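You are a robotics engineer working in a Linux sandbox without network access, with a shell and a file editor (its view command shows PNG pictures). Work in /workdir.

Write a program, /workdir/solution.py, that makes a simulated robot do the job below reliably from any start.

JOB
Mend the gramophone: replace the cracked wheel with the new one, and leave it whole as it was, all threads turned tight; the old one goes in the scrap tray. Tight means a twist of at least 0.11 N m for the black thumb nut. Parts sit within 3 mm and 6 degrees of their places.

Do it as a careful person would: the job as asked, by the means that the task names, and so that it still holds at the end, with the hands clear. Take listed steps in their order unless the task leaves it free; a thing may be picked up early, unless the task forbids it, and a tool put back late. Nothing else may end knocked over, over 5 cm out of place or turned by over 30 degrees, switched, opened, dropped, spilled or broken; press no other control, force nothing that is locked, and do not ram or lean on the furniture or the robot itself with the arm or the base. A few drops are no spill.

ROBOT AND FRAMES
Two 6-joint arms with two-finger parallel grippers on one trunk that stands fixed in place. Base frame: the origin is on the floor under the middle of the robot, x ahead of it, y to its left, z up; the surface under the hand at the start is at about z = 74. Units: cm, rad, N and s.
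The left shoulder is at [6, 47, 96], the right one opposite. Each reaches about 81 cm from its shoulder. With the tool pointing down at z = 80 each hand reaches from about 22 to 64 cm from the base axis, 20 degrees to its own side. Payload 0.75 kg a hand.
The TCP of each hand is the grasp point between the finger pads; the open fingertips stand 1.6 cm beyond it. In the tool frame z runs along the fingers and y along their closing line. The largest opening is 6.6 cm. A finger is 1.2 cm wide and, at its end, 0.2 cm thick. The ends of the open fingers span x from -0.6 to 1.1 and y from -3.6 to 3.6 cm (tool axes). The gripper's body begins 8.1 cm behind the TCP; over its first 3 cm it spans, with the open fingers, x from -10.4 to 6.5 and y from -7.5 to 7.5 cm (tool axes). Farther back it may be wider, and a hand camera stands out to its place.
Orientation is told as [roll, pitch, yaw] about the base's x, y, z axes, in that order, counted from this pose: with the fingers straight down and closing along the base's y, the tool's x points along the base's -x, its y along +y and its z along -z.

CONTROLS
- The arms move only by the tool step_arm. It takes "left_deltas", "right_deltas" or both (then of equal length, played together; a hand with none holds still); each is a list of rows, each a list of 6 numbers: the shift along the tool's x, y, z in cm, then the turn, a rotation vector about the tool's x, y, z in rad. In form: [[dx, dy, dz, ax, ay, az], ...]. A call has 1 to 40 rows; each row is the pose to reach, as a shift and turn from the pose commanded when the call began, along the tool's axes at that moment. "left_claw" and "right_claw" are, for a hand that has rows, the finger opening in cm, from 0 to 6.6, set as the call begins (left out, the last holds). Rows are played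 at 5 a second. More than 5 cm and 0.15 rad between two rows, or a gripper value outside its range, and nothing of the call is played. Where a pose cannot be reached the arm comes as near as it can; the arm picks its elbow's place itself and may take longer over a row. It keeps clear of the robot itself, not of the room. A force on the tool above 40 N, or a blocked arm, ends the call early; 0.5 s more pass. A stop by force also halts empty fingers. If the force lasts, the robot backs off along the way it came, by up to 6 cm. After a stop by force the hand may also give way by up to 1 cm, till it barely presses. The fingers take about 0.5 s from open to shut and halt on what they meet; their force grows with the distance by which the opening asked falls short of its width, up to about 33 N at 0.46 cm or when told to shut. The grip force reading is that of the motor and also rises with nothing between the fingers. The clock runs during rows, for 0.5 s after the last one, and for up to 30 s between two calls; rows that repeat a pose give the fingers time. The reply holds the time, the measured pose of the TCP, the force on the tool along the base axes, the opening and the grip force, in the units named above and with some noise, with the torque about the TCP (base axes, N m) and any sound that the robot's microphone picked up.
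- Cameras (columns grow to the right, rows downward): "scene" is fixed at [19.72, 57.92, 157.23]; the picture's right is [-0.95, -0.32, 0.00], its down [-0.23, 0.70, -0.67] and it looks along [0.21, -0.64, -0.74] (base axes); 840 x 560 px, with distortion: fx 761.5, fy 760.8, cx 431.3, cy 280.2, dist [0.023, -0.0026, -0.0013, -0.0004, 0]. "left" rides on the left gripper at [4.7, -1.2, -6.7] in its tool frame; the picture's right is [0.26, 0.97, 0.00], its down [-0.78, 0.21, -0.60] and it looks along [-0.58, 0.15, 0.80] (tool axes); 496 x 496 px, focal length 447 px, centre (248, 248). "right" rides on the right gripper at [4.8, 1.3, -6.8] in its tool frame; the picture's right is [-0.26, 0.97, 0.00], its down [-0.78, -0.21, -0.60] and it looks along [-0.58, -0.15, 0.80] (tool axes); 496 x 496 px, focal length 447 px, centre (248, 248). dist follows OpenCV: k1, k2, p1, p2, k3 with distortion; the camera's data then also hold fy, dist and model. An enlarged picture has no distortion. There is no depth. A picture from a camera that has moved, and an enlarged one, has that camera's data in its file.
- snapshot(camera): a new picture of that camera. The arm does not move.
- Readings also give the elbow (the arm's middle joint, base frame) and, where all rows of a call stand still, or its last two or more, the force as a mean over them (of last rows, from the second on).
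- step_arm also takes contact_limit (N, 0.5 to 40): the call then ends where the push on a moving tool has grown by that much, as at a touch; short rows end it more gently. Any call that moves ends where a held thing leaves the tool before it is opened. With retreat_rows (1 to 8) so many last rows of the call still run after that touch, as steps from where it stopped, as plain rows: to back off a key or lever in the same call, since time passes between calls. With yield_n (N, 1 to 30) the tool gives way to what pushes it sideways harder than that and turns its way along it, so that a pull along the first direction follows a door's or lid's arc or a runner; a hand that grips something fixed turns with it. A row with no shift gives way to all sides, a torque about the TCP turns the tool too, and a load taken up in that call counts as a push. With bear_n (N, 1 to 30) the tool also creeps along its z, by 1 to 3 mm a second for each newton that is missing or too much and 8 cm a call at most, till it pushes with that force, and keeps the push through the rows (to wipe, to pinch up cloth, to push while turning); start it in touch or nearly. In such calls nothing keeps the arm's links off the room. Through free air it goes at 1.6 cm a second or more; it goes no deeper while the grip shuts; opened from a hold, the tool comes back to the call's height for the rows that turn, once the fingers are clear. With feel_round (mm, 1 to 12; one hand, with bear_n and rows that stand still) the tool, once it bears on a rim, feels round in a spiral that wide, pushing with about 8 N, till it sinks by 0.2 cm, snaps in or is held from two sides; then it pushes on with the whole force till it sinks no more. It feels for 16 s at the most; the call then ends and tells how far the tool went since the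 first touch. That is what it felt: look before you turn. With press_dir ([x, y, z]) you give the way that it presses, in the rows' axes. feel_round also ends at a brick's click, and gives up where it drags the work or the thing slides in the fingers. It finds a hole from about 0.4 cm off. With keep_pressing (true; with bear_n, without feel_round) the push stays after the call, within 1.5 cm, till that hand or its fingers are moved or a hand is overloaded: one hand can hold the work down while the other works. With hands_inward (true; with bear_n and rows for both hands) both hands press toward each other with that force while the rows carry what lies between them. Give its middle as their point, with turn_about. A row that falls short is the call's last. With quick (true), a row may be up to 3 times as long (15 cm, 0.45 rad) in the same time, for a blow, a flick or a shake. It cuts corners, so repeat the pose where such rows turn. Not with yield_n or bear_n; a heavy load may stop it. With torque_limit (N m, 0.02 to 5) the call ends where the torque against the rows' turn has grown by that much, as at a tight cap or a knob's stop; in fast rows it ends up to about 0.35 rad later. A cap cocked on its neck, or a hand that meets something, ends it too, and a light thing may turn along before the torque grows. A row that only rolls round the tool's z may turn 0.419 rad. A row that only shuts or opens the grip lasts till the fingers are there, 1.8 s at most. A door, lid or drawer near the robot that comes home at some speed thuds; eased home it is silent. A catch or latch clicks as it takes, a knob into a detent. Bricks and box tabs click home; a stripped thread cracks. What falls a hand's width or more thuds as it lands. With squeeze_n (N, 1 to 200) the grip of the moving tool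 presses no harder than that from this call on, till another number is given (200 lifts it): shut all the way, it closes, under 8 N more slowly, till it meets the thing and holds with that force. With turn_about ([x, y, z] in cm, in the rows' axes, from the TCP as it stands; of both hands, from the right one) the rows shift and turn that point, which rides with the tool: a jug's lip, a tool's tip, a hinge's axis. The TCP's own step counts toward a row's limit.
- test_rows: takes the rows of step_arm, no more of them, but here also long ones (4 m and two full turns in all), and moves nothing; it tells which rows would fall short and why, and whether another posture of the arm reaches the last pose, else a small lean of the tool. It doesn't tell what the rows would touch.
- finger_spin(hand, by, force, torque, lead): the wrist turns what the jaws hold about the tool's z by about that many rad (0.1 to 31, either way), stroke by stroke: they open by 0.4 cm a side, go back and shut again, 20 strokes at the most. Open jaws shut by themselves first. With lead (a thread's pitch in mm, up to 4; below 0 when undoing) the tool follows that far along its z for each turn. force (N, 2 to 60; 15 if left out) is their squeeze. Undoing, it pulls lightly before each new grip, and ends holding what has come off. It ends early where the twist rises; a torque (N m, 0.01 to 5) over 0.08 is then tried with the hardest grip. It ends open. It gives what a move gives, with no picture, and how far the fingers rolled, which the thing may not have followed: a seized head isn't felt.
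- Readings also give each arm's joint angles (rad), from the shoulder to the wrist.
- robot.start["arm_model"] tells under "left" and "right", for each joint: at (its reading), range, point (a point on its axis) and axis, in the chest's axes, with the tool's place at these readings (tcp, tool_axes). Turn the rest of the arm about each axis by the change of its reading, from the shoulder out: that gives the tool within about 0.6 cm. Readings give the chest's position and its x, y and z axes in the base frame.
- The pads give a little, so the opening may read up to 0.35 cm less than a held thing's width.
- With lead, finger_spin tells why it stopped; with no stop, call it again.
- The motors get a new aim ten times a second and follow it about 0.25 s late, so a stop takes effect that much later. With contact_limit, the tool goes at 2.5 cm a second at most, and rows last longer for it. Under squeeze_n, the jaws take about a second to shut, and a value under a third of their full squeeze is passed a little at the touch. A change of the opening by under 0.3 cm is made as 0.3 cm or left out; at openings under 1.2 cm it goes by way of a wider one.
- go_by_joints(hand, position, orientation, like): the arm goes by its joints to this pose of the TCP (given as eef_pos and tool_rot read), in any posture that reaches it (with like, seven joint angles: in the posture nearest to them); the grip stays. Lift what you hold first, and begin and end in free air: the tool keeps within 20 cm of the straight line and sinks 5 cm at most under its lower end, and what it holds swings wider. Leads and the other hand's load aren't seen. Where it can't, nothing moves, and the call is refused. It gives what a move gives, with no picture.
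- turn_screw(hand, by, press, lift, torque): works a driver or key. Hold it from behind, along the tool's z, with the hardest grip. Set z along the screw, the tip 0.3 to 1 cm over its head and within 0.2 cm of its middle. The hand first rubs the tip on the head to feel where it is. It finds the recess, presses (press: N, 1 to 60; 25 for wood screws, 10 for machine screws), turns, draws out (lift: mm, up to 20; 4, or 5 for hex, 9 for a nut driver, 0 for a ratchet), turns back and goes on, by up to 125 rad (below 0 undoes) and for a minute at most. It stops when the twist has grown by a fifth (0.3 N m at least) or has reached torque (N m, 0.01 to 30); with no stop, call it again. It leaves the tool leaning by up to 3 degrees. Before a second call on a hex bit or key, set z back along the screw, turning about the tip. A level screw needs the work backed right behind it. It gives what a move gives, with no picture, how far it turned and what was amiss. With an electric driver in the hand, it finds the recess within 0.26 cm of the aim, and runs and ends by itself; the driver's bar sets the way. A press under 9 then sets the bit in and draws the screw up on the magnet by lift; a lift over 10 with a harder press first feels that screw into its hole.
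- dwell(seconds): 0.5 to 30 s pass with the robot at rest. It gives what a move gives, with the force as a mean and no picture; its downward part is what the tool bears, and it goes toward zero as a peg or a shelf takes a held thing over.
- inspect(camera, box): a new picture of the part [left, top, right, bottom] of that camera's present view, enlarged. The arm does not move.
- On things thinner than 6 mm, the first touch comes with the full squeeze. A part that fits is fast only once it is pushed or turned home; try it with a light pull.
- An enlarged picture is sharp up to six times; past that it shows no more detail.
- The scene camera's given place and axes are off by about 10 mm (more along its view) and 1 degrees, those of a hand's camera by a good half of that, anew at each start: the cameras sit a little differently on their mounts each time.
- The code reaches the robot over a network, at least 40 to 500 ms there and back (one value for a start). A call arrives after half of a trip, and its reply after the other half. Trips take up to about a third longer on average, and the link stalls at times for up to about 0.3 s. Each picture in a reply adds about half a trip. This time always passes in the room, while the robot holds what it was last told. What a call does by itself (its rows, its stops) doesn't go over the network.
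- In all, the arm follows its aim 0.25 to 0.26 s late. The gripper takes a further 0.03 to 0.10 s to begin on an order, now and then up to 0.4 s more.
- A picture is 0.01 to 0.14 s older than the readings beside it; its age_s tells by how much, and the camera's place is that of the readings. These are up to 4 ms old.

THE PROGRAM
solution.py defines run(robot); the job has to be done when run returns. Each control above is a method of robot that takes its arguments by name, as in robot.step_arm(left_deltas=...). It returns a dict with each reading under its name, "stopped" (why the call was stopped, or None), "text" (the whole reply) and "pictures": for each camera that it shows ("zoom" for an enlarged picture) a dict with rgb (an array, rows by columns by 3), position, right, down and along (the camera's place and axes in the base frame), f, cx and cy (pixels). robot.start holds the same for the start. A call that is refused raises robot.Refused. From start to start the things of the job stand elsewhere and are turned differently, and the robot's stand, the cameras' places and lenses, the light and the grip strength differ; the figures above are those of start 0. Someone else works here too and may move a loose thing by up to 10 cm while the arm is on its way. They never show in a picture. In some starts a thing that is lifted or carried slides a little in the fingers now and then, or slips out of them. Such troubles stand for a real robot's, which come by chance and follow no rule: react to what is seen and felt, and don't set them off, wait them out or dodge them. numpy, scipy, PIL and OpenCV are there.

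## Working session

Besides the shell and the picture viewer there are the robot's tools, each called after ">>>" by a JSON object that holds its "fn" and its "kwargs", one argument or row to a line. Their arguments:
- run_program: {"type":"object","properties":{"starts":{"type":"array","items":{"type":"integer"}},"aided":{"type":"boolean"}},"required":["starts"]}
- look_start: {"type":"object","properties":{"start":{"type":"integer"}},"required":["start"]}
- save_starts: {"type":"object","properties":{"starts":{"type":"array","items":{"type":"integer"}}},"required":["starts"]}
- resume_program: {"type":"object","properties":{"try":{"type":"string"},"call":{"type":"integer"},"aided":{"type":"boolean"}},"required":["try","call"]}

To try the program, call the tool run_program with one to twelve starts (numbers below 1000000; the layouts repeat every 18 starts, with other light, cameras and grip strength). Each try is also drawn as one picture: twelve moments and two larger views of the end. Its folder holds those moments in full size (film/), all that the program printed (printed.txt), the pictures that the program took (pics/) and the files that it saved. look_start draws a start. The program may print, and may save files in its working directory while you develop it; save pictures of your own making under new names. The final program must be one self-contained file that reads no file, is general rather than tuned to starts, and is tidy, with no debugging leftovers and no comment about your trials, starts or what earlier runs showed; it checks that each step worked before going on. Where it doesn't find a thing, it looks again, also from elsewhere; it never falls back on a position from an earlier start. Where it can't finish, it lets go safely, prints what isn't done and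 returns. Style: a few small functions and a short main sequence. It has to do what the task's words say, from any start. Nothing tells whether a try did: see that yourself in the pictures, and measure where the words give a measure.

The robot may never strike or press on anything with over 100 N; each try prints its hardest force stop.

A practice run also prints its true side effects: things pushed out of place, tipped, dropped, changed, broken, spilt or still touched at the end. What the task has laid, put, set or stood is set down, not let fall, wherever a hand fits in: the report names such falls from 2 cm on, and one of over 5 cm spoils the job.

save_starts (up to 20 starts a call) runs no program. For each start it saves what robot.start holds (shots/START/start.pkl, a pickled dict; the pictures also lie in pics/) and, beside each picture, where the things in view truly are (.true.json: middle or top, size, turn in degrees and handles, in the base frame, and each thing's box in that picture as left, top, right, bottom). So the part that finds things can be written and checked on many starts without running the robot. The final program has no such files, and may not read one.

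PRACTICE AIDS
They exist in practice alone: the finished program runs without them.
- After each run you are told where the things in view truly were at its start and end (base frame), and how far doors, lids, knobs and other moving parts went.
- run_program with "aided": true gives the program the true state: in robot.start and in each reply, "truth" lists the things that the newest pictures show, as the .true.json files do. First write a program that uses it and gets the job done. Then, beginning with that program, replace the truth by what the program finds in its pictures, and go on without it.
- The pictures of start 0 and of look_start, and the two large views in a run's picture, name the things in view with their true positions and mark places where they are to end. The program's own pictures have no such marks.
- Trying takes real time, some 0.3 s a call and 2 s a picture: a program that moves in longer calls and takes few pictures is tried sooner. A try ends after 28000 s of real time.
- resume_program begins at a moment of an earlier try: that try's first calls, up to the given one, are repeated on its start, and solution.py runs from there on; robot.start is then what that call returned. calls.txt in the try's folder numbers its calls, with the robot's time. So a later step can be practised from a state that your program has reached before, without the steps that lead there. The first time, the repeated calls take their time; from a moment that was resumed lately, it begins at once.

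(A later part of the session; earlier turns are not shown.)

View /workdir/runs/025_start7/film.png

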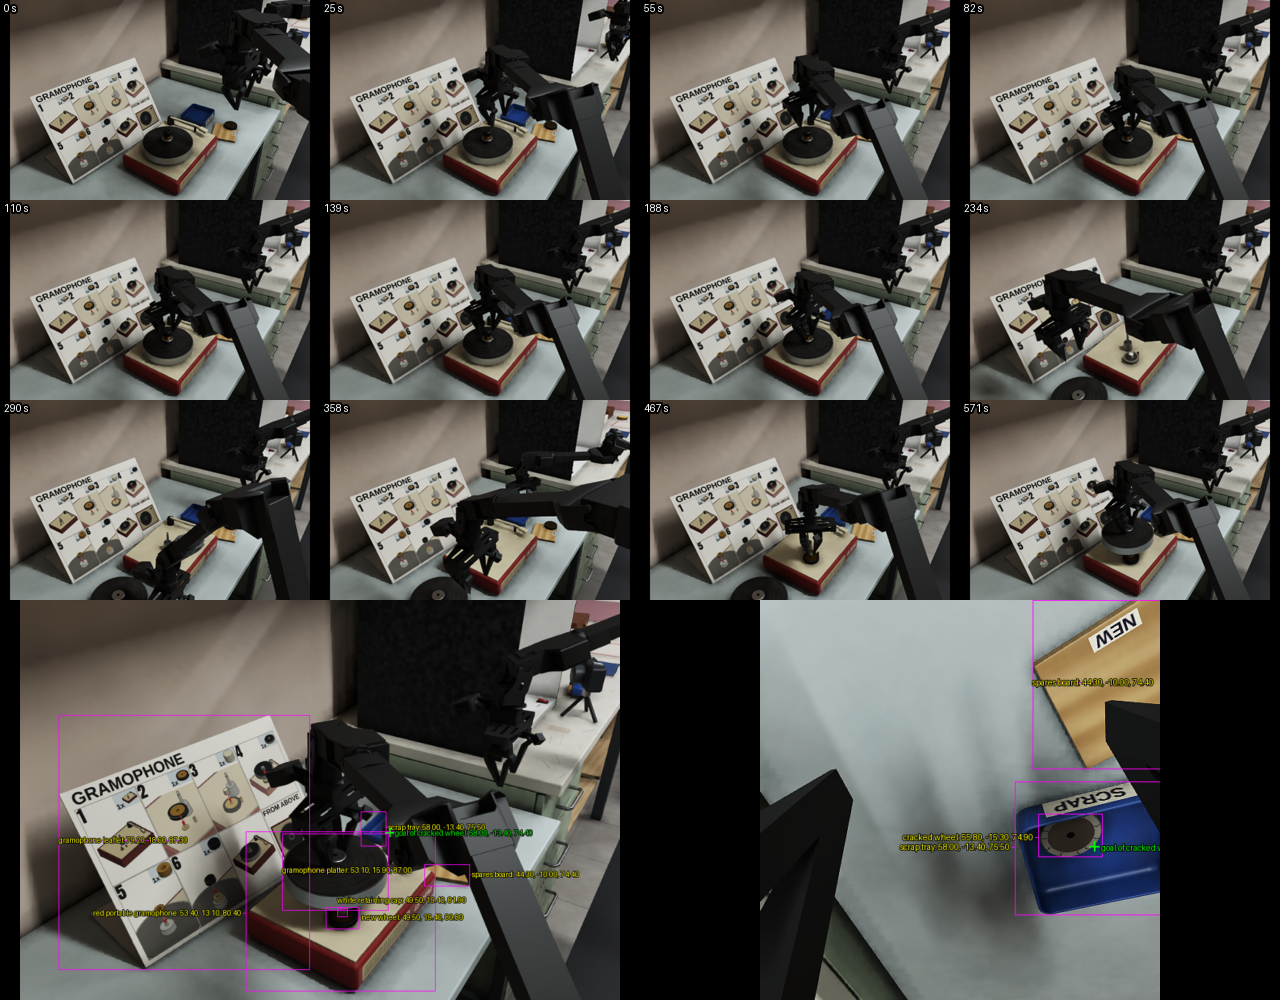

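```bash
cd /workdir; ls; ls dev; wc dev/*.py; cat solution.py; cat dev/eyes.py
```

```text
dev
pics
runs
shots
solution.py
start0
C.pkl
C2.pkl
C3.pkl
D.pkl
F.pkl
G.pkl
M.pkl
V.pkl
__pycache__
a1.py
a2.py
a3.py
a4.py
a5.py
arms.py
b1.py
b2.py
b3.py
b4.py
b5.py
b6.py
b7.py
base.py
c1.py
c2.py
c3.py
c4.py
c5.py
c6.py
eyes.py
job.py
mont.py
plot.py
proto.py
vis.py
wrap.py
   12    42   577 dev/a1.py
   13    37   699 dev/a2.py
   59   172  3134 dev/a3.py
   12    41   752 dev/a4.py
   16    48   727 dev/a5.py
   98   464  4096 dev/arms.py
   81   237  4915 dev/b1.py
   34   118  1959 dev/b2.py
   29   117  1565 dev/b3.py
   28   109  1751 dev/b4.py
   26    74  1612 dev/b5.py
   28    73  1430 dev/b6.py
   14    46   871 dev/b7.py
   56   148  2640 dev/base.py
   24    96  1515 dev/c1.py
   18    68  1078 dev/c2.py
   18    65   993 dev/c3.py
   28    96  1518 dev/c4.py
   17    71   982 dev/c5.py
    4    13   246 dev/c6.py
  235  1492 11817 dev/eyes.py
  302  1365 11446 dev/job.py
   13    30   621 dev/mont.py
   16    46   940 dev/plot.py
   86   268  5088 dev/proto.py
   49   122  2632 dev/vis.py
   46   181  2666 dev/wrap.py
 1362  5639 68270 total
import sys; sys.path.insert(0,'/workdir/dev')
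import wrap
def run(robot): wrap.main(robot,peek=('take','over','probe','home','press','down'))
from dataclasses import dataclass

import cv2
import numpy as np
from scipy.ndimage import gaussian_filter, map_coordinates
from scipy.optimize import least_squares
from scipy.spatial.transform import Rotation

UP = np.array([0.0, 0.0, 1.0])
CIRCLE = np.array([[np.cos(a), np.sin(a), 0] for a in np.linspace(0, 2 * np.pi, 48, endpoint=False)])
FINGERS_DOWN = np.diag([-1.0, 1.0, -1.0])
SHOULDER = {"left": np.array([6.0, 47.0, 96.0]), "right": np.array([6.0, -47.0, 96.0])}
WRIST_TO_TCP = 20.0
TABLE_HEIGHT = 74.0

# Outline of one finger in tool axes, its inner face at y = 0.
FINGER = np.array([[1.44, 1.65, -1.5], [0.8, 0.3, 1.6], [0.8, 0, 1.6], [-0.15, 0, 1.6], [-1.8, 0.47, -3]])
# Corners of the gramophone's cream deck.
DECK = np.array([[10.36, -15.42, 5.8], [10.36, 10.18, 5.8], [-10.26, 10.18, 5.8], [-10.26, -15.42, 5.8]])

# A hand's calibration: place and yaw of the work frame, joint offsets, shift and turn of the camera.
ORIGIN, YAW, JOINTS, CAMERA_SHIFT, CAMERA_TURN = slice(0, 3), 3, slice(4, 10), slice(10, 13), slice(13, 16)
CALIBRATION_SPREAD = np.array([20, 20, 1, 0.3, 0.01, 0.015, 0.015, 0.05, 0.05, 0.05, 0.7, 0.7, 0.7, 0.008, 0.008, 0.008])


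def unit(v):
    return v / (np.linalg.norm(v, axis=-1, keepdims=True) + 1e-12)


def turn(vector):
    return Rotation.from_rotvec(vector).as_matrix()


def turn_vector(matrix):
    return Rotation.from_matrix(matrix).as_rotvec()


class Posture:
    """One arm as a reply reads it."""

    def __init__(self, reply, side):
        self.width = reply[side + "_width"]
        self.tcp = np.array(reply[side + "_eef_pos"])
        self.axes = Rotation.from_euler("xyz", reply[side + "_tool_rot"]).as_matrix() @ FINGERS_DOWN
        shoulder, elbow, along = SHOULDER[side], np.array(reply[side + "_elbow"]), self.axes[:, 2]
        wrist = self.tcp - WRIST_TO_TCP * along
        across, forearm = unit(np.cross(UP, wrist - shoulder)), unit(wrist - elbow)
        hinges = np.array([UP, across, across, forearm, unit(np.cross(forearm, along)), along])
        levers = self.tcp - np.array([shoulder, shoulder, elbow, wrist, wrist, wrist])
        self.jacobian = np.hstack([np.cross(hinges, levers), hinges]).T

    def pose(self, calibration):
        """The true place and axes of the tool in the work frame."""
        error, frame = self.jacobian @ calibration[JOINTS], turn(-calibration[YAW] * UP)
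        return frame @ (self.tcp + error[:3] - calibration[ORIGIN]), frame @ turn(error[3:]) @ self.axes


def sample(image, pixels):
    return map_coordinates(image, [pixels[..., 1], pixels[..., 0]], order=1, cval=np.nan)


def normals(line):
    return unit(np.gradient(line, axis=-2)[..., ::-1] * [1, -1])


class View:
    """A hand camera's picture. Outlines run so that their normals point to the brighter side."""

    def __init__(self, picture, posture):
        self.posture, self.focal = posture, picture["f"]
        self.centre = np.array([picture["cx"], picture["cy"]]) - 0.5
        self.mount = (picture["position"] - posture.tcp) @ posture.axes
        self.aim = posture.axes.T @ np.array([picture["right"], picture["down"], picture["along"]]).T
        self.red, self.green, self.blue = (gaussian_filter(c + 10.0, 0.7) for c in np.moveaxis(picture["rgb"], 2, 0))

    def tool_pixels(self, points, calibration):
        rays = (points - self.mount - calibration[CAMERA_SHIFT]) @ (turn(calibration[CAMERA_TURN]) @ self.aim)
        return self.focal * rays[..., :2] / np.maximum(rays[..., 2:], 0.1) + self.centre

    def pixels(self, points, calibration):
        tcp, axes = self.posture.pose(calibration)
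        return self.tool_pixels((points - tcp) @ axes, calibration)

    def eye(self, calibration):
        tcp, axes = self.posture.pose(calibration)
        return tcp + axes @ (self.mount + calibration[CAMERA_SHIFT])

    def fingers(self):
        finger = FINGER + [0, self.posture.width / 2, 0]
        return finger[::-1], finger * [1, -1, 1]

    def finger_edges(self):
        sides = [(a, b) for finger in self.fingers() for a, b in zip(finger, finger[1:])]
        return np.array([np.linspace(a, b, 22)[1:-1] for a, b in sides if np.linalg.norm(a - b) > 0.5])

    def unhidden(self, calibration):
        """A picture that is 1 where the fingers leave the view free and nan elsewhere."""
        hidden = np.zeros(self.green.shape, np.uint8)
        for finger in self.fingers():
            corners = self.tool_pixels(finger, calibration)
            corners[[0, -1]] += 9 * (corners[[0, -1]] - corners[[1, -2]])
            cv2.fillPoly(hidden, [corners.astype(np.int32)], 1)
        return np.where(cv2.dilate(hidden, np.ones((7, 7))), np.nan, 1.0)

    def matcher(self, blur, free=1.0):
        """A function that tells, from -1 to 1, how well each point of some outlines follows an edge."""
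        slopes = [gaussian_filter(np.log(c), blur, (0, 1)) + 1j * gaussian_filter(np.log(c), blur, (1, 0))
                  for c in (self.red, self.green, self.blue)]
        size = np.sqrt(np.mean(np.abs(slopes) ** 2, 0)) + 1e-9
        field = free * np.mean(np.square(slopes), 0) / (size * (size + 0.03 / blur))
        return lambda lines: np.nan_to_num((sample(field, lines) * (normals(lines) @ [1, -1j]) ** 2).real)

    def edges_near(self, lines, reach, free=1.0):
        """For each point of some outlines: whether an edge is near, its pixel and its normal."""
        normal, steps = normals(lines).reshape(-1, 1, 2), np.arange(-reach - 1, reach + 1.1, 0.5)
        path = lines.reshape(-1, 1, 2) + steps[:, None] * normal
        profile = np.mean([sample(self.green * free, path + k * normal[..., ::-1] * [1, -1]) for k in (-2, 0, 2)], 0)
        rise, steps = np.nan_to_num(profile[:, 4:] - profile[:, :-4]), steps[2:-2]
        best = (rise * np.exp(-0.5 * (steps / reach) ** 2)).argmax(1)[:, None]
        peak = np.take_along_axis(rise, best, 1)
        weight = np.maximum(rise - peak / 2, 0) * (abs(steps - steps[best]) <= 2) + 1e-9
        found = lines.reshape(-1, 2) + (weight @ steps / weight.sum(1))[:, None] * normal[:, 0]
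        return (peak[:, 0] > 12) & ~np.isnan(profile).any(1), found, normal[:, 0]


def deck_edges():
    return np.array([np.linspace(a, b, 34)[1:-1] for a, b in zip(DECK, np.roll(DECK, -1, 0))])


def finger_misfit(view, calibration, reach):
    """A function that tells how many pixels a calibration puts the fingers' edges off."""
    edges = view.finger_edges()
    seen, found, normal = view.edges_near(view.tool_pixels(edges, calibration), reach)
    points = edges.reshape(-1, 3)[seen]
    return lambda c: ((view.tool_pixels(points, c) - found[seen]) * normal[seen]).sum(1)


def deck_misfit(view, calibration, reach):
    """The same for the line where the cream deck meets the red case."""
    edges = deck_edges()
    seen, found, normal = view.edges_near(view.pixels(edges, calibration), reach, view.unhidden(calibration))
    seen &= sample(view.red / view.green, found - 1.5 * normal) > 1.3
    points = edges.reshape(-1, 3)[seen]
    return lambda c: ((view.pixels(points, c) - found[seen]) * normal[seen]).sum(1)


def height_misfit(view, calibration, reach):
    """The same for the hand's height over the table, which its readings give to about 2 mm."""
    return lambda c: 10 * (view.posture.pose(c)[0] - view.posture.tcp + TABLE_HEIGHT)[2:]


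def fit(evidence, calibration, prior, spread, reaches=(20, 10, 5, 3)):
    """The calibration near the prior that lays the known outlines onto the edges in some views."""
    x = (calibration - prior) / spread
    for reach in reaches:
        misfits = [misfit(view, prior + x * spread, reach) for misfit, view in evidence]
        x = least_squares(lambda x: np.concatenate(
            [np.arcsinh(misfit(prior + x * spread) * 4 / reach) for misfit in misfits] + [1.5 * x]), x, max_nfev=15).x
    return prior + x * spread


def seek(score, spread, grain, matchers):
    """The offsets within a spread that score best, narrowed down from blurred edges to sharp ones."""
    random = np.random.default_rng(0)
    count = int(np.clip(np.prod(1 + np.divide(spread, grain)), 4000, 20000))
    guesses = random.uniform(-1, 1, (count, len(spread))) * spread
    for stage, matcher in enumerate(np.repeat(matchers, 6)):
        scores = score(guesses, matcher)
        best = guesses[np.argsort(-scores)[:30]]
        steps = random.normal(size=(300, len(spread))) * grain * 0.85 ** stage
        guesses = np.clip(np.vstack([best, best.repeat(10, 0) + steps]), np.negative(spread), spread)
    return best[0], scores.max()


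def rough_camera(view, calibration):
    def score(shifts, matcher):
        return matcher(view.tool_pixels(view.finger_edges() - shifts[:, None, None], calibration)).mean((1, 2))

    calibration[CAMERA_SHIFT] += seek(score, [2.2] * 3, [0.13] * 3, [view.matcher(6), view.matcher(3)])[0]


def rough_deck(view, calibration):
    outline = np.concatenate([deck_edges()[:, ::4], (8.3 * CIRCLE + 9.1 * UP).reshape(-1, 8, 3)])

    def score(poses, matcher):
        points = outline @ turn(-poses[:, 3:] * UP)[:, None] + poses[:, None, None, :3]
        return matcher(view.pixels(points, calibration)).mean((1, 2))

    matchers = [view.matcher(blur, view.unhidden(calibration)) for blur in (7, 4)]
    best, _ = seek(score, [14, 14, 0, 0.3], [0.6, 0.6, 1, 0.06], matchers)
    calibration[ORIGIN] += turn(calibration[YAW] * UP) @ best[:3]
    calibration[YAW] += best[3]


@dataclass(eq=False)
class Part:
    name: str
    drums: list  # radius, bottom and top of the cylinders that make its outline
    seat: np.ndarray  # the middle of its foot in the whole gramophone
    entry: float  # the height of its foot where it meets the top of its pin
    width: float  # the opening of the fingers that hold it
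    grip: float = 1.85  # the height of the TCP over its foot
    yaw: float = 0.0  # of the hand at its seat
    brass: bool = False


STUD = np.array([-3.8, 3.8, 0.0])
WHEEL_DRUMS = [(2.52, 0.2, 0.82), (1.96, 0.96, 1.0)]
NUT = Part("thumb nut", [(1.35, 0, 1.55)], 11.85 * UP, 12.7, 2.62)
SPACER = Part("spacer", [(1.18, 0, 1.2)], 10.6 * UP, 12.7, 2.27, brass=True)
PLATTER = Part("platter", [(8.11, 2.35, 2.58), (8.43, 2.37, 2.5), (1.8, 3.78, 3.97)], 6.6 * UP, 10.7, 3.56, 4.5)
CAP = Part("cap", [(0.75, 0, 1.2), (0.75, 1.2, 1.2)], STUD + 7.3 * UP, 8.15, 1.37, yaw=-0.9)
OLD = Part("cracked wheel", WHEEL_DRUMS, STUD + 6.3 * UP, 8.15, 4.92, yaw=-0.9)
NEW = Part("new wheel", WHEEL_DRUMS, STUD + 6.3 * UP, 8.15, 4.92, yaw=-0.9, brass=True)


def spot(view, calibration, part, near, reach, rise=0.2, lean=0.0):
    """Look for a part within some reach of a place: its foot, its axis and how well it matches."""
    radius, _, height = part.drums[0]
    radii, bottoms, tops = np.array(part.drums + [(0.65 * radius, height, height)]).T[..., None]
    eye, brass = view.eye(calibration), 1.0 * (view.red > 2 * view.blue)

    def score(offsets, matcher):
        feet, leans = near + offsets[:, :3], turn(-np.c_[offsets[:, 3:], np.zeros(len(offsets))])
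        heights = np.where(((eye - feet) @ CIRCLE.T)[:, None] > radii, bottoms, tops)
        rings = (radii[..., None] * CIRCLE + heights[..., None] * UP) @ leans[:, None]
        lines = view.pixels(rings + feet[:, None, None], calibration)
        right_colour = (np.nan_to_num(sample(brass, lines[:, -1])).mean(1) > 0.4) == part.brass
        return right_colour * matcher(lines[:, :-1]).mean((1, 2))

    pixel = np.linalg.norm(eye - near) / view.focal
    blurs = np.geomspace(np.clip(min(radius / 9, reach / 5) / pixel, 2, 6), 1, 3)
    matchers = [view.matcher(blur, view.unhidden(calibration)) for blur in blurs]
    best, match = seek(score, [reach, reach, rise, lean, lean], pixel * blurs[0] * np.array([1, 1, 2, 0.7, 0.7]), matchers)
    return near + best[:3], turn(np.r_[best[3:], 0]) @ UP, match
```

```bash
cd /workdir; cat dev/arms.py; cat dev/job.py
```

```text
from eyes import *

DEAD_BAND = np.array([0.005, 0.011, 0.004, 0, 0, 0])
SOFTNESS = np.array([0, 1, 0.6, 0, 0, 0])
SAG = 0.025


class Trouble(Exception):
    """A step did not work."""


class Slipped(Trouble):
    """The fingers lost the part."""


def facing(yaw, lean=0.0):
    return turn(yaw * UP) @ turn([0, -lean, 0]) @ FINGERS_DOWN


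class Hand:
    """One arm with its camera, moved in the work frame."""

    def __init__(self, robot, side):
        self.robot, self.side = robot, side
        self.calibration = np.zeros(len(CALIBRATION_SPREAD))
        self.note(robot.start)

    def note(self, reply):
        self.reply, self.posture = reply, Posture(reply, self.side)
        self.push = reply[self.side + "_force"][2]

    @property
    def place(self):
        return self.posture.pose(self.calibration)[0]

    @property
    def axes(self):
        return self.posture.pose(self.calibration)[1]

    def heading(self, place):
        """The direction from the shoulder to a place."""
        x, y, _ = place - (SHOULDER[self.side] - self.calibration[ORIGIN]) @ turn(self.calibration[YAW] * UP)
        return np.arctan2(y, x)

    def look(self):
        return View(self.robot.snapshot(camera=self.side)["pictures"][self.side], self.posture)

    def row(self, twist):
        """A shift and turn in base axes as a row; the commanded axes lead the sagging tool."""
        commanded = turn(-SAG * self.posture.jacobian[3:, 1]) @ self.posture.axes
        return np.r_[twist[:3] @ commanded, twist[3:] @ self.posture.axes]

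    def play(self, rows, claw=None, **options):
        if claw is not None:
            options[self.side + "_claw"] = claw
        self.note(self.robot.step_arm(**{self.side + "_deltas": np.array(rows, float).tolist()}, **options))
        if "left the tool" in (self.reply["stopped"] or ""):
            raise Slipped("the part slipped out of the fingers")

    def claw(self, width):
        self.play(np.zeros((3, 6)), width)

    def move(self, place, axes=None, claw=None, speed=3.0, circle=0.0):
        """Go straight to a pose, overshooting each joint's friction; there, feel round in a spiral if asked."""
        jacobian, tool = self.posture.jacobian, self.posture.axes
        twist = np.r_[turn(self.calibration[YAW] * UP) @ (place - self.place),
                      np.zeros(3) if axes is None else tool @ turn_vector(self.axes.T @ axes)]
        moving = np.clip(np.linalg.solve(jacobian, twist) / [0.002, 0.004, 0.008, 1, 1, 1], -1, 1)
        goal, kick = self.row(twist), self.row(jacobian @ (DEAD_BAND * moving))
        count = int(min(37, max(np.linalg.norm(goal[:3]) / speed, np.linalg.norm(goal[3:]) / 0.125))) + 1
        swings = [circle * k / 33 * CIRCLE[6 * k % 48] for k in range(34 if circle else 1)]
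        self.play([goal * (k + 1) / count + kick for k in range(count)]
                  + [goal + kick + self.row(np.r_[s, np.cross(tool[:, 2], s) / WRIST_TO_TCP]) for s in swings]
                  + [goal], claw)

    def settle(self, place, axes, within=0.13, **options):
        for _ in range(6):
            self.move(place, axes, **options)
            if np.linalg.norm(place - self.place) < within:
                break

    def travel(self, place, axes, height, **options):
        """Rise to a height, cross over and come down to a place."""
        height = max(height, place[2])
        if self.place[2] < height - 1:
            self.move(np.r_[self.place[:2], height])
        self.move(np.r_[place[:2], height], axes, **options)
        self.move(place, axes)

    def press(self, depth):
        """Aim past what the tool touches, in the direction in which the soft arm pushes straight down."""
        jacobian = self.posture.jacobian
        twist = jacobian @ (SOFTNESS * jacobian[2])
        self.play(np.linspace(0, self.row(-depth * twist / twist[2]), 3 + int(abs(depth)))[1:])

    def roll(self, angle, claw=None, step=0.38, **options):
        angles = np.r_[0, 0, np.linspace(0, angle, int(abs(angle) / step) + 2)]
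        self.play(np.outer(angles, [0, 0, 0, 0, 0, 1]), claw, **options)
from arms import *

CLEAR = 17.5
FIRST_LOOK = {"left": [28, 14, 108], "right": [28, -26, 105]}
LOOKS = {"left": [(-13, 0, 28, 0), (-9, 8, 26, -0.8), (0, 13, 26, -1.55), (-3, 4, 21, -1.5), (-4, 0, 21, 0), (-6, 12, 24, 0)],
         "right": [(-14, -21, 26, 0.9), (-20, -14, 26, 0.5), (-14, -22, 23, 1.5), (-14, -32, 18, 1)]}
ASIDE = {"left": np.array([-12, 22, CLEAR]), "right": np.array([-14, -36, CLEAR])}
PARKING = {NUT: (-12.5, 31, 0), SPACER: (-12.5, 24.5, 0), CAP: (-13.5, 18, 0), PLATTER: (2, 22.5, 0)}


def trace(*a):
    pass


def calibrate(hand, rough):
    hand.calibration = rough.copy()
    hand.travel(ASIDE[hand.side], facing(0), hand.place[2], claw=5.0)
    wide = hand.look()
    hand.claw(3.5)
    evidence = [(finger_misfit, wide), (finger_misfit, hand.look()), (height_misfit, wide)]
    rough_camera(wide, hand.calibration)
    hand.calibration = fit(evidence, hand.calibration, rough, CALIBRATION_SPREAD)
    for *place, yaw in LOOKS[hand.side]:
        hand.move(place, facing(yaw), claw=6.6)
        view = hand.look()
        if len(evidence) == 3:
            rough_deck(view, hand.calibration)
        evidence.append((deck_misfit, view))
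        hand.calibration = fit(evidence, hand.calibration, rough, CALIBRATION_SPREAD)
    trace("cal", hand, evidence)
    hand.move(ASIDE[hand.side], facing(0))


def take(hand, part, foot, yaw):
    """Grip a part from above and tell where its foot then is in tool axes."""
    axes = facing(yaw)
    goal = foot - axes @ [0.2, 0, part.grip]
    hand.settle(goal + 2.3 * UP, axes, 0.35, claw=min(6.6, part.width + 1.6))
    hand.settle(goal, axes, 0.16, speed=1.5)
    hold = (foot - hand.place) @ hand.axes * [1, 0, 1]
    hand.claw(0)
    trace("take", hand, part, foot, hold)
    if abs(hand.posture.width - part.width) > 0.25:
        raise Slipped(f"the fingers missed the {part.name}")
    return hold


def find(hand, part, near, yaw):
    """Look for a part from above, then once more from close by."""
    near = np.array(near, float)
    for reach, back, height in ((12, 6, 13), (1.5, 2, 7)):
        if part is PLATTER:
            back, height = back + 3, height + 6
        hand.travel(near - facing(yaw) @ [-back, 0, height], facing(yaw), CLEAR if reach > 2 else 0, claw=6.6)
        view = hand.look()
        near, axis, match = spot(view, hand.calibration, part, near, reach)
        trace("find", hand, part, view, near, axis, match)
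        if match < 0.3:
            raise Trouble(f"the {part.name} is not to be seen")
    return near


def lift(hand, part, height):
    hand.move(np.r_[hand.place[:2], height], speed=1.2)


def set_down(hand, part, hold, foot, yaw=0.0):
    axes = facing(yaw)
    goal = foot - axes @ hold
    hand.travel(goal + 1.2 * UP, axes, max(CLEAR, 14.5 + part.grip))
    hand.move(goal + 0.05 * UP, axes, speed=0.5)
    trace("down", hand, part, foot, hold)
    hand.claw(min(6.6, part.width + 1.6))
    hand.move(hand.place + 5 * UP)


def put_on(hand, part, hold, seat):
    """Lower a held part over its pin, feeling for the hole."""
    axes = facing(part.yaw)
    home = seat - axes @ hold
    touch = home + (part.entry - part.seat[2]) * UP
    hand.travel(touch + 1.5 * UP, axes, max(CLEAR, 14.5 + part.grip))
    for circle in (0.4, 0.6, 0.8, 1.0):
        hand.settle(touch + 0.3 * UP, axes, 0.15, speed=1)
        trace("over", hand, part, seat, hold)
        goal = touch - 0.5 * UP
        hand.move(goal, axes, speed=0.4, circle=circle)
        sunk = touch[2] - hand.place[2]
        trace("probe", hand, part, seat, hold, sunk)
        if sunk > (0.12 if part is NUT else 0.25):
            return home
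        hand.move(hand.place + (1.0 - sunk) * UP)
    raise Trouble(f"the {part.name} does not go onto its pin")


def fit_part(hand, part, near, seat):
    hold = take(hand, part, find(hand, part, near, 0), 0)
    home = put_on(hand, part, hold, seat)
    if part is not NUT:
        if part is not CAP:
            hand.move(np.r_[hand.place[:2], home[2] + 0.1], speed=0.5)
        trace("home", hand, part, seat, hold)
        hand.claw(min(6.6, part.width + 1.2))
        hand.move(hand.place + 5 * UP)
    return hold


def is_fast(hand, pull=0.9):
    """Whether what the fingers hold stays put under a light pull."""
    height = hand.place[2]
    hand.move(hand.place + pull * UP)
    fast = hand.place[2] - height < pull / 3
    trace("fast", hand, hand.place[2] - height)
    if fast:
        hand.move(hand.place - pull * UP)
    return fast


def regrip_nut(hand, foot, hold, yaw):
    """Open, roll the wrist round to a yaw and centre on the nut again."""
    x, y, _ = -hand.axes[:, 0]
    heading = hand.heading(foot)
    hand.roll((np.arctan2(y, x) - heading + np.pi) % (2 * np.pi) - np.pi - yaw, claw=4.4)
    axes = facing(heading + yaw)
    hand.settle(foot - axes @ hold, axes, 0.2)


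def unscrew(hand, seat):
    hold = np.array([0.1, 0, NUT.grip])
    hand.travel(seat + 4.5 * UP, facing(hand.heading(seat)), CLEAR, claw=4.4)
    regrip_nut(hand, seat + 2.3 * UP, hold, -2.85)
    for stroke in range(12):
        regrip_nut(hand, seat + min(0.09 * stroke, 0.6) * UP, hold, -2.85)
        hand.roll(-5.7, claw=0)
        trace("stroke", hand, NUT, seat, hold)
        if not is_fast(hand):
            hand.move(hand.place + 2 * UP)
            hand.roll(2.85 + hand.heading(seat))
            return hold
    raise Trouble("the thumb nut does not come off")


def screw_on(hand, seat):
    hold = np.array([0.1, 0, NUT.grip])
    hand.roll(2.85 - hand.heading(seat), step=0.22, torque_limit=0.15)
    trace("stroke", hand, NUT, seat, hold)
    if not is_fast(hand):
        raise Trouble("the thread did not take")
    for stroke in range(12):
        regrip_nut(hand, seat + max(0.5 - 0.09 * stroke, 0) * UP, hold, 2.85)
        hand.roll(5.7, claw=0, step=0.22, torque_limit=0.15)
        trace("stroke", hand, NUT, seat, hold)
        if hand.reply["stopped"]:
            break
    regrip_nut(hand, seat, hold, 0)
    for _ in range(20):
        hand.roll(0.04, claw=0)
        trace("stroke", hand, NUT, seat, hold)
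        if abs(hand.reply[hand.side + "_ft_torque"][2]) > 0.35:
            break
    hand.claw(4.4)
    hand.move(hand.place + 5 * UP)


def pull_cap(left, right, seat):
    hold = take(left, CAP, seat, CAP.yaw)
    corner = np.array([-8.3, -7.0, 7.0])
    axes = facing(right.heading(corner), 0.8) @ turn(-np.pi / 2 * UP)
    ready = corner + 2 * UP - 15 * axes[:, 2]
    right.move(ready, axes, claw=0)
    right.settle(corner + 1.5 * UP, axes, 0.3)
    right.move(corner, axes, speed=0.7)
    depth = 0
    while right.push < 20 and depth < 6:
        right.press(1.0)
        depth += 1
    trace("hold", right, depth)
    height = left.place[2]
    for _ in range(14):
        left.press(-0.5)
        trace("pull", left)
        if left.place[2] > height + 0.8:
            break
    right.press(-depth - 1)
    right.move(ready, axes)
    right.move(ASIDE["right"], facing(0), claw=6.6)
    return hold


def press_cap(hand, seat):
    axes = facing(CAP.yaw)
    top = seat + 1.45 * UP - axes @ [0.32, 0, 1.6]
    hand.claw(0)
    hand.settle(top + 0.4 * UP, axes, 0.13, speed=1)
    hand.move(top - 0.3 * UP, axes, speed=0.4)
    depth = 0
    while hand.push < 30 and depth < 4.5 and "click" not in hand.reply["text"]:
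        hand.press(0.6)
        depth += 0.6
        trace("press", hand, CAP, seat, np.array([0.32, 0, 2.8]))
    hand.press(-depth - 1)
    hand.move(hand.place + 4 * UP, axes)


def find_tray(hand):
    hand.travel(np.array([-10, -30, 24]), facing(0), CLEAR, claw=6.6)
    view = hand.look()
    steps = np.arange(-25, 25, 0.25)
    rim = np.stack(np.meshgrid(steps + 5, steps - 30, [2.0]), -1)[:, :, 0]
    blue = sample(1.0 * (view.blue > 1.8 * view.red) * view.unhidden(hand.calibration), view.pixels(rim, hand.calibration)) > 0.5
    _, labels, stats, _ = cv2.connectedComponentsWithStats(blue.astype(np.uint8))
    patch = rim[labels == 1 + stats[1:, cv2.CC_STAT_AREA].argmax()]
    trace("tray", hand, patch.mean(0), len(patch) / 16)
    return np.r_[patch.mean(0)[:2], 0.4]


def take_new(hand):
    hand.travel(np.array([-20, -28, 24]), facing(0), CLEAR, claw=6.6)
    foot, reach = np.array([-9, -28, 0.6]), 14
    for _ in range(2):
        view = hand.look()
        foot, axis, match = spot(view, hand.calibration, NEW, foot, reach, 0.7, 0.4)
        trace("find", hand, NEW, view, foot, axis, match)
        if reach > 2:
            yaw = (np.arctan2(axis[1], axis[0]) + 2.1) % np.pi - 2.1 if axis[2] < 0.99 else -np.pi / 2
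            hand.travel(foot - facing(yaw) @ [-2, 0, 7], facing(yaw), CLEAR)
        reach = 1.5
    return take(hand, NEW, foot + (axis - UP) / 2 - 0.05 * UP, yaw)


class Job:
    def __init__(self, robot):
        self.left, self.right = Hand(robot, "left"), Hand(robot, "right")

    def survey(self):
        left, right = self.left, self.right
        for hand in right, left:
            hand.move(FIRST_LOOK[hand.side], facing(0))
        rough = np.r_[47, 15, TABLE_HEIGHT, np.zeros(13)]
        rough_deck(left.look(), rough)
        for hand in left, right:
            calibrate(hand, rough)
        x, y, _ = left.calibration[ORIGIN] - SHOULDER["right"]
        self.handover = np.array([-15.2, min(50, np.sqrt(57.3 ** 2 - (x - 15.2) ** 2)) - y, 0])
        self.shift = np.zeros(3)

    def nut_off(self):
        set_down(self.left, NUT, unscrew(self.left, NUT.seat), PARKING[NUT])

    def take_off(self, part, place):
        hand = self.left
        seat = part.seat + self.shift
        hand.travel(seat + (part.grip + 3) * UP, facing(part.yaw), CLEAR, claw=6.6)
        hold = take(hand, part, seat, part.yaw)
        lift(hand, part, part.entry + part.grip + 2)
        set_down(hand, part, hold, place)

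    def spacer_off(self):
        self.take_off(SPACER, PARKING[SPACER])

    def platter_off(self):
        self.take_off(PLATTER, PARKING[PLATTER])

    def cap_off(self):
        find(self.left, CAP, CAP.seat, CAP.yaw)
        set_down(self.left, CAP, pull_cap(self.left, self.right, CAP.seat), PARKING[CAP])

    def old_off(self):
        self.shift = (find(self.left, OLD, OLD.seat, OLD.yaw) - OLD.seat) * [1, 1, 0]
        self.take_off(OLD, self.handover)
        self.left.travel(ASIDE["left"], facing(0), CLEAR)

    def scrap(self):
        hand = self.right
        tray = find_tray(hand)
        set_down(hand, OLD, take(hand, OLD, find(hand, OLD, self.handover, 0), 0), tray, -0.5)

    def bring(self):
        set_down(self.right, NEW, take_new(self.right), self.handover)
        self.right.travel(ASIDE["right"], facing(0), CLEAR)

    def new_on(self):
        fit_part(self.left, NEW, self.handover, NEW.seat + self.shift)

    def cap_on(self):
        fit_part(self.left, CAP, PARKING[CAP], CAP.seat + self.shift)

    def cap_press(self):
        press_cap(self.left, CAP.seat + self.shift)

    def platter_on(self):
        fit_part(self.left, PLATTER, PARKING[PLATTER], PLATTER.seat + self.shift)

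    def spacer_on(self):
        fit_part(self.left, SPACER, PARKING[SPACER], SPACER.seat + self.shift)

    def nut_on(self):
        fit_part(self.left, NUT, PARKING[NUT], NUT.seat + self.shift)
        screw_on(self.left, NUT.seat + self.shift)
        self.left.travel(ASIDE["left"], facing(0), CLEAR)

    STEPS = "survey nut_off spacer_off platter_off cap_off old_off scrap bring new_on cap_on cap_press platter_on spacer_on nut_on".split()
```

```bash
cd /workdir; cat dev/wrap.py; cat dev/base.py 2>/dev/null | head -80; ls runs
```

```text
import job,pickle,traceback,time
from job import *
from base import Log
np.set_printoptions(precision=2,suppress=True,linewidth=200)
G={}
NAMES={'thumb nut':'thumb nut','spacer':'spacer','platter':'platter','cap':' cap','cracked wheel':'cracked','new wheel':'new wheel'}
def truth(name):
    for t in G['rb'].truth:
        if name in t['name'] and 'centre' in t: return np.array(t['centre'])-G['S']-UP*t['size'][2]/2,t['tilt']
    return np.full(3,np.nan),-1
class TLog(Log):
    truth=[]
    def snapshot(s,**k):
        o=Log.__getattr__(s,'snapshot')(**k); s.truth=o.get('truth',[])
        if 'S' not in G:
            for t in s.truth:
                if 'platter' in t['name']: G['S']=np.r_[t['centre'][:2],74]
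        return o
def extra(h):
    r=h.reply; return f"F{np.array(r[h.side+'_force'])} Tz{r[h.side+'_ft_torque'][2]} w{h.posture.width} {r['stopped'] or ''} {[l for l in r['text'].splitlines() if 'heard' in l] or ''}"
def trace(what,h,*a):
    rb=G['rb']; o=[rb.n,what]
    if what=='cal':
        c=h.calibration; r=[m(v,c,3)(c) for m,v in a[0]]; o+=[h.side,np.degrees(c[3:10]).round(1),c[10:13],[len(x) for x in r],np.array([np.median(abs(x)) if len(x) else 9 for x in r]).round(1)]
    elif what=='find':
        part,v,f,ax,m=a; t,tilt=truth(NAMES[part.name]); o+=[part.name,f,'err',f-t,round(np.degrees(np.arccos(ax[2]))),tilt,round(m,2)]
        G.setdefault('finds',[]).append((rb.n,h.side,part.name,h.calibration.copy(),f,ax,m,t)); pickle.dump(G['finds'],open('finds.pkl','wb'))
    elif a and isinstance(a[0],Part):
        part,seat,hold=a[:3]; est=h.place+h.axes@hold; o+=[part.name,'est',est-seat]
        if what in G['peek']:
            rb.snapshot(camera=h.side); t,tilt=truth(NAMES[part.name]); o+=['true',t-seat,tilt]
        o+=[*np.round(a[3:],2),extra(h)]
    else: o+=[h.place,*[np.round(x,2) for x in a],extra(h)]
    print(*o,flush=True)
job.trace=trace
def main(robot,first=None,last=None,state=None,peek=()):
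    rb=G['rb']=TLog(robot); G['peek']=peek; J=job.Job(rb); steps=J.STEPS
    if state:
        d=pickle.load(open(f'/workdir/runs/{state}/state_{first}.pkl','rb')); J.left.calibration,J.right.calibration,S=d.pop('cal'); J.__dict__.update(d)
        if S is not None: G['S']=S
    for name in steps[steps.index(first or steps[0]):steps.index(last or steps[-1])+1]:
        d={k:v for k,v in J.__dict__.items() if k not in('left','right')}; d['cal']=J.left.calibration,J.right.calibration,G.get('S'); pickle.dump(d,open(f'state_{name}.pkl','wb'))
        print('==',name,'call',rb.n,'t',rb.last['t'])
        try: getattr(J,name)()
        except Exception: print(traceback.format_exc()[-500:]); break
    return J
import numpy as np, pickle, time
from scipy.spatial.transform import Rotation as Rot
np.set_printoptions(precision=3,suppress=True,linewidth=160)
R0=np.diag([-1.,1,-1])
def ori(roll=0,pitch=0,yaw=0): return Rot.from_euler('xyz',[roll,pitch,yaw]).as_matrix()@R0
class Log:
    """wraps robot; stores every call"""
    def __init__(s,robot):
        s.r=robot; s.start=robot.start; s.Refused=robot.Refused; s.f=open('log.pkl','wb'); s.last=robot.start; s.n=0
        pickle.dump(('start',{},robot.start),s.f)
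    def __getattr__(s,name):
        def call(**k):
            out=getattr(s.r,name)(**k); s.n+=1
            pickle.dump((name,k,out),s.f); s.f.flush()
            if 'left_eef_pos' in out: s.last=out
            return out
        return call
def load(run):
    import glob
    f=open(glob.glob(f'/workdir/runs/{run}'+('' if '_' in run else '*')+'/log.pkl')[0],'rb'); L=[]
    while True:
        try: L.append(pickle.load(f))
        except EOFError: return L
def pose(r,h): return np.array(r[h+'_eef_pos']),ori(*r[h+'_tool_rot'])
def move(rb,h,p,R,speed=3.,hold=0,**k):
    p0,Rc=pose(rb.last,h)
    d=Rc.T@(np.array(p)-p0); w=Rot.from_matrix(Rc.T@R).as_rotvec()
    n=int(min(40-hold,max(1,np.ceil(np.linalg.norm(d)/speed),np.ceil(np.linalg.norm(w)/0.12))))
    rows=[list(map(float,np.r_[d,w]*(i+1)/n)) for i in range(n)]
    rows+=[rows[-1]]*hold
    return rb.step_arm(**{h+'_deltas':rows},**k)
def claw(rb,h,w,**k): return rb.step_arm(**{h+'_deltas':[[0]*6],h+'_claw':w},**k)
def err(rb,h,p,R):
    p0,Rc=pose(rb.last,h); return np.r_[p0-p,np.degrees(Rot.from_matrix(Rc@R.T).as_rotvec())]
class Kin:
    def __init__(s,m):
        idx=[0,1,3,4,5,6]
        s.at=np.array(m['at'])[idx]; s.pt=np.array(m['point'])[idx]+[0,0,96]; s.ax=np.array(m['axis'])[idx]
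        s.ax/=np.linalg.norm(s.ax,axis=1)[:,None]
        s.tcp=np.array(m['tcp'])+[0,0,96]; s.R=Rot.from_matrix(np.array(m['tool_axes']).T).as_matrix()
    def fk(s,q):
        R=np.eye(3); t=np.zeros(3); P=[];A=[]
        for i in range(6):
            P.append(R@s.pt[i]+t); A.append(R@s.ax[i])
            r=Rot.from_rotvec(s.ax[i]*(q[i]-s.at[i])).as_matrix()
            t=t+R@(s.pt[i]-r@s.pt[i]); R=R@r
        p=R@s.tcp+t; A=np.array(A)
        return p,R@s.R,np.vstack([np.cross(A,p-np.array(P)).T,A.T])
    def ik(s,p,R,q):
        q=np.array(q,float)
        for _ in range(30):
            p0,Rc,J=s.fk(q); e=np.r_[p-p0,Rot.from_matrix(R@Rc.T).as_rotvec()]
            dq=np.linalg.solve(J,e); q+=dq*min(1,.3/np.abs(dq).max())
            if np.abs(dq).max()<1e-7: break
        return q
def qof(r,h): return np.array(r[h+'_joint angles'])[[0,1,3,4,5,6]]
002_start1
003_start12
004_start12
005_start1
005_start12
006_start12
007_start12
008_start12
009_start1
009_start12
009_start5
010_start1
010_start12
010_start5
011_start12
012_start12
013_start12
014_start12
015_start12
016_start12
017_start12
018_start12
019_start12
020_start12
021_start1
021_start12
021_start7
022_start12
023_start12
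024_start0
024_start13
024_start16
024_start17
024_start2
024_start5
024_start7
024_start9
025_start12
025_start7
```

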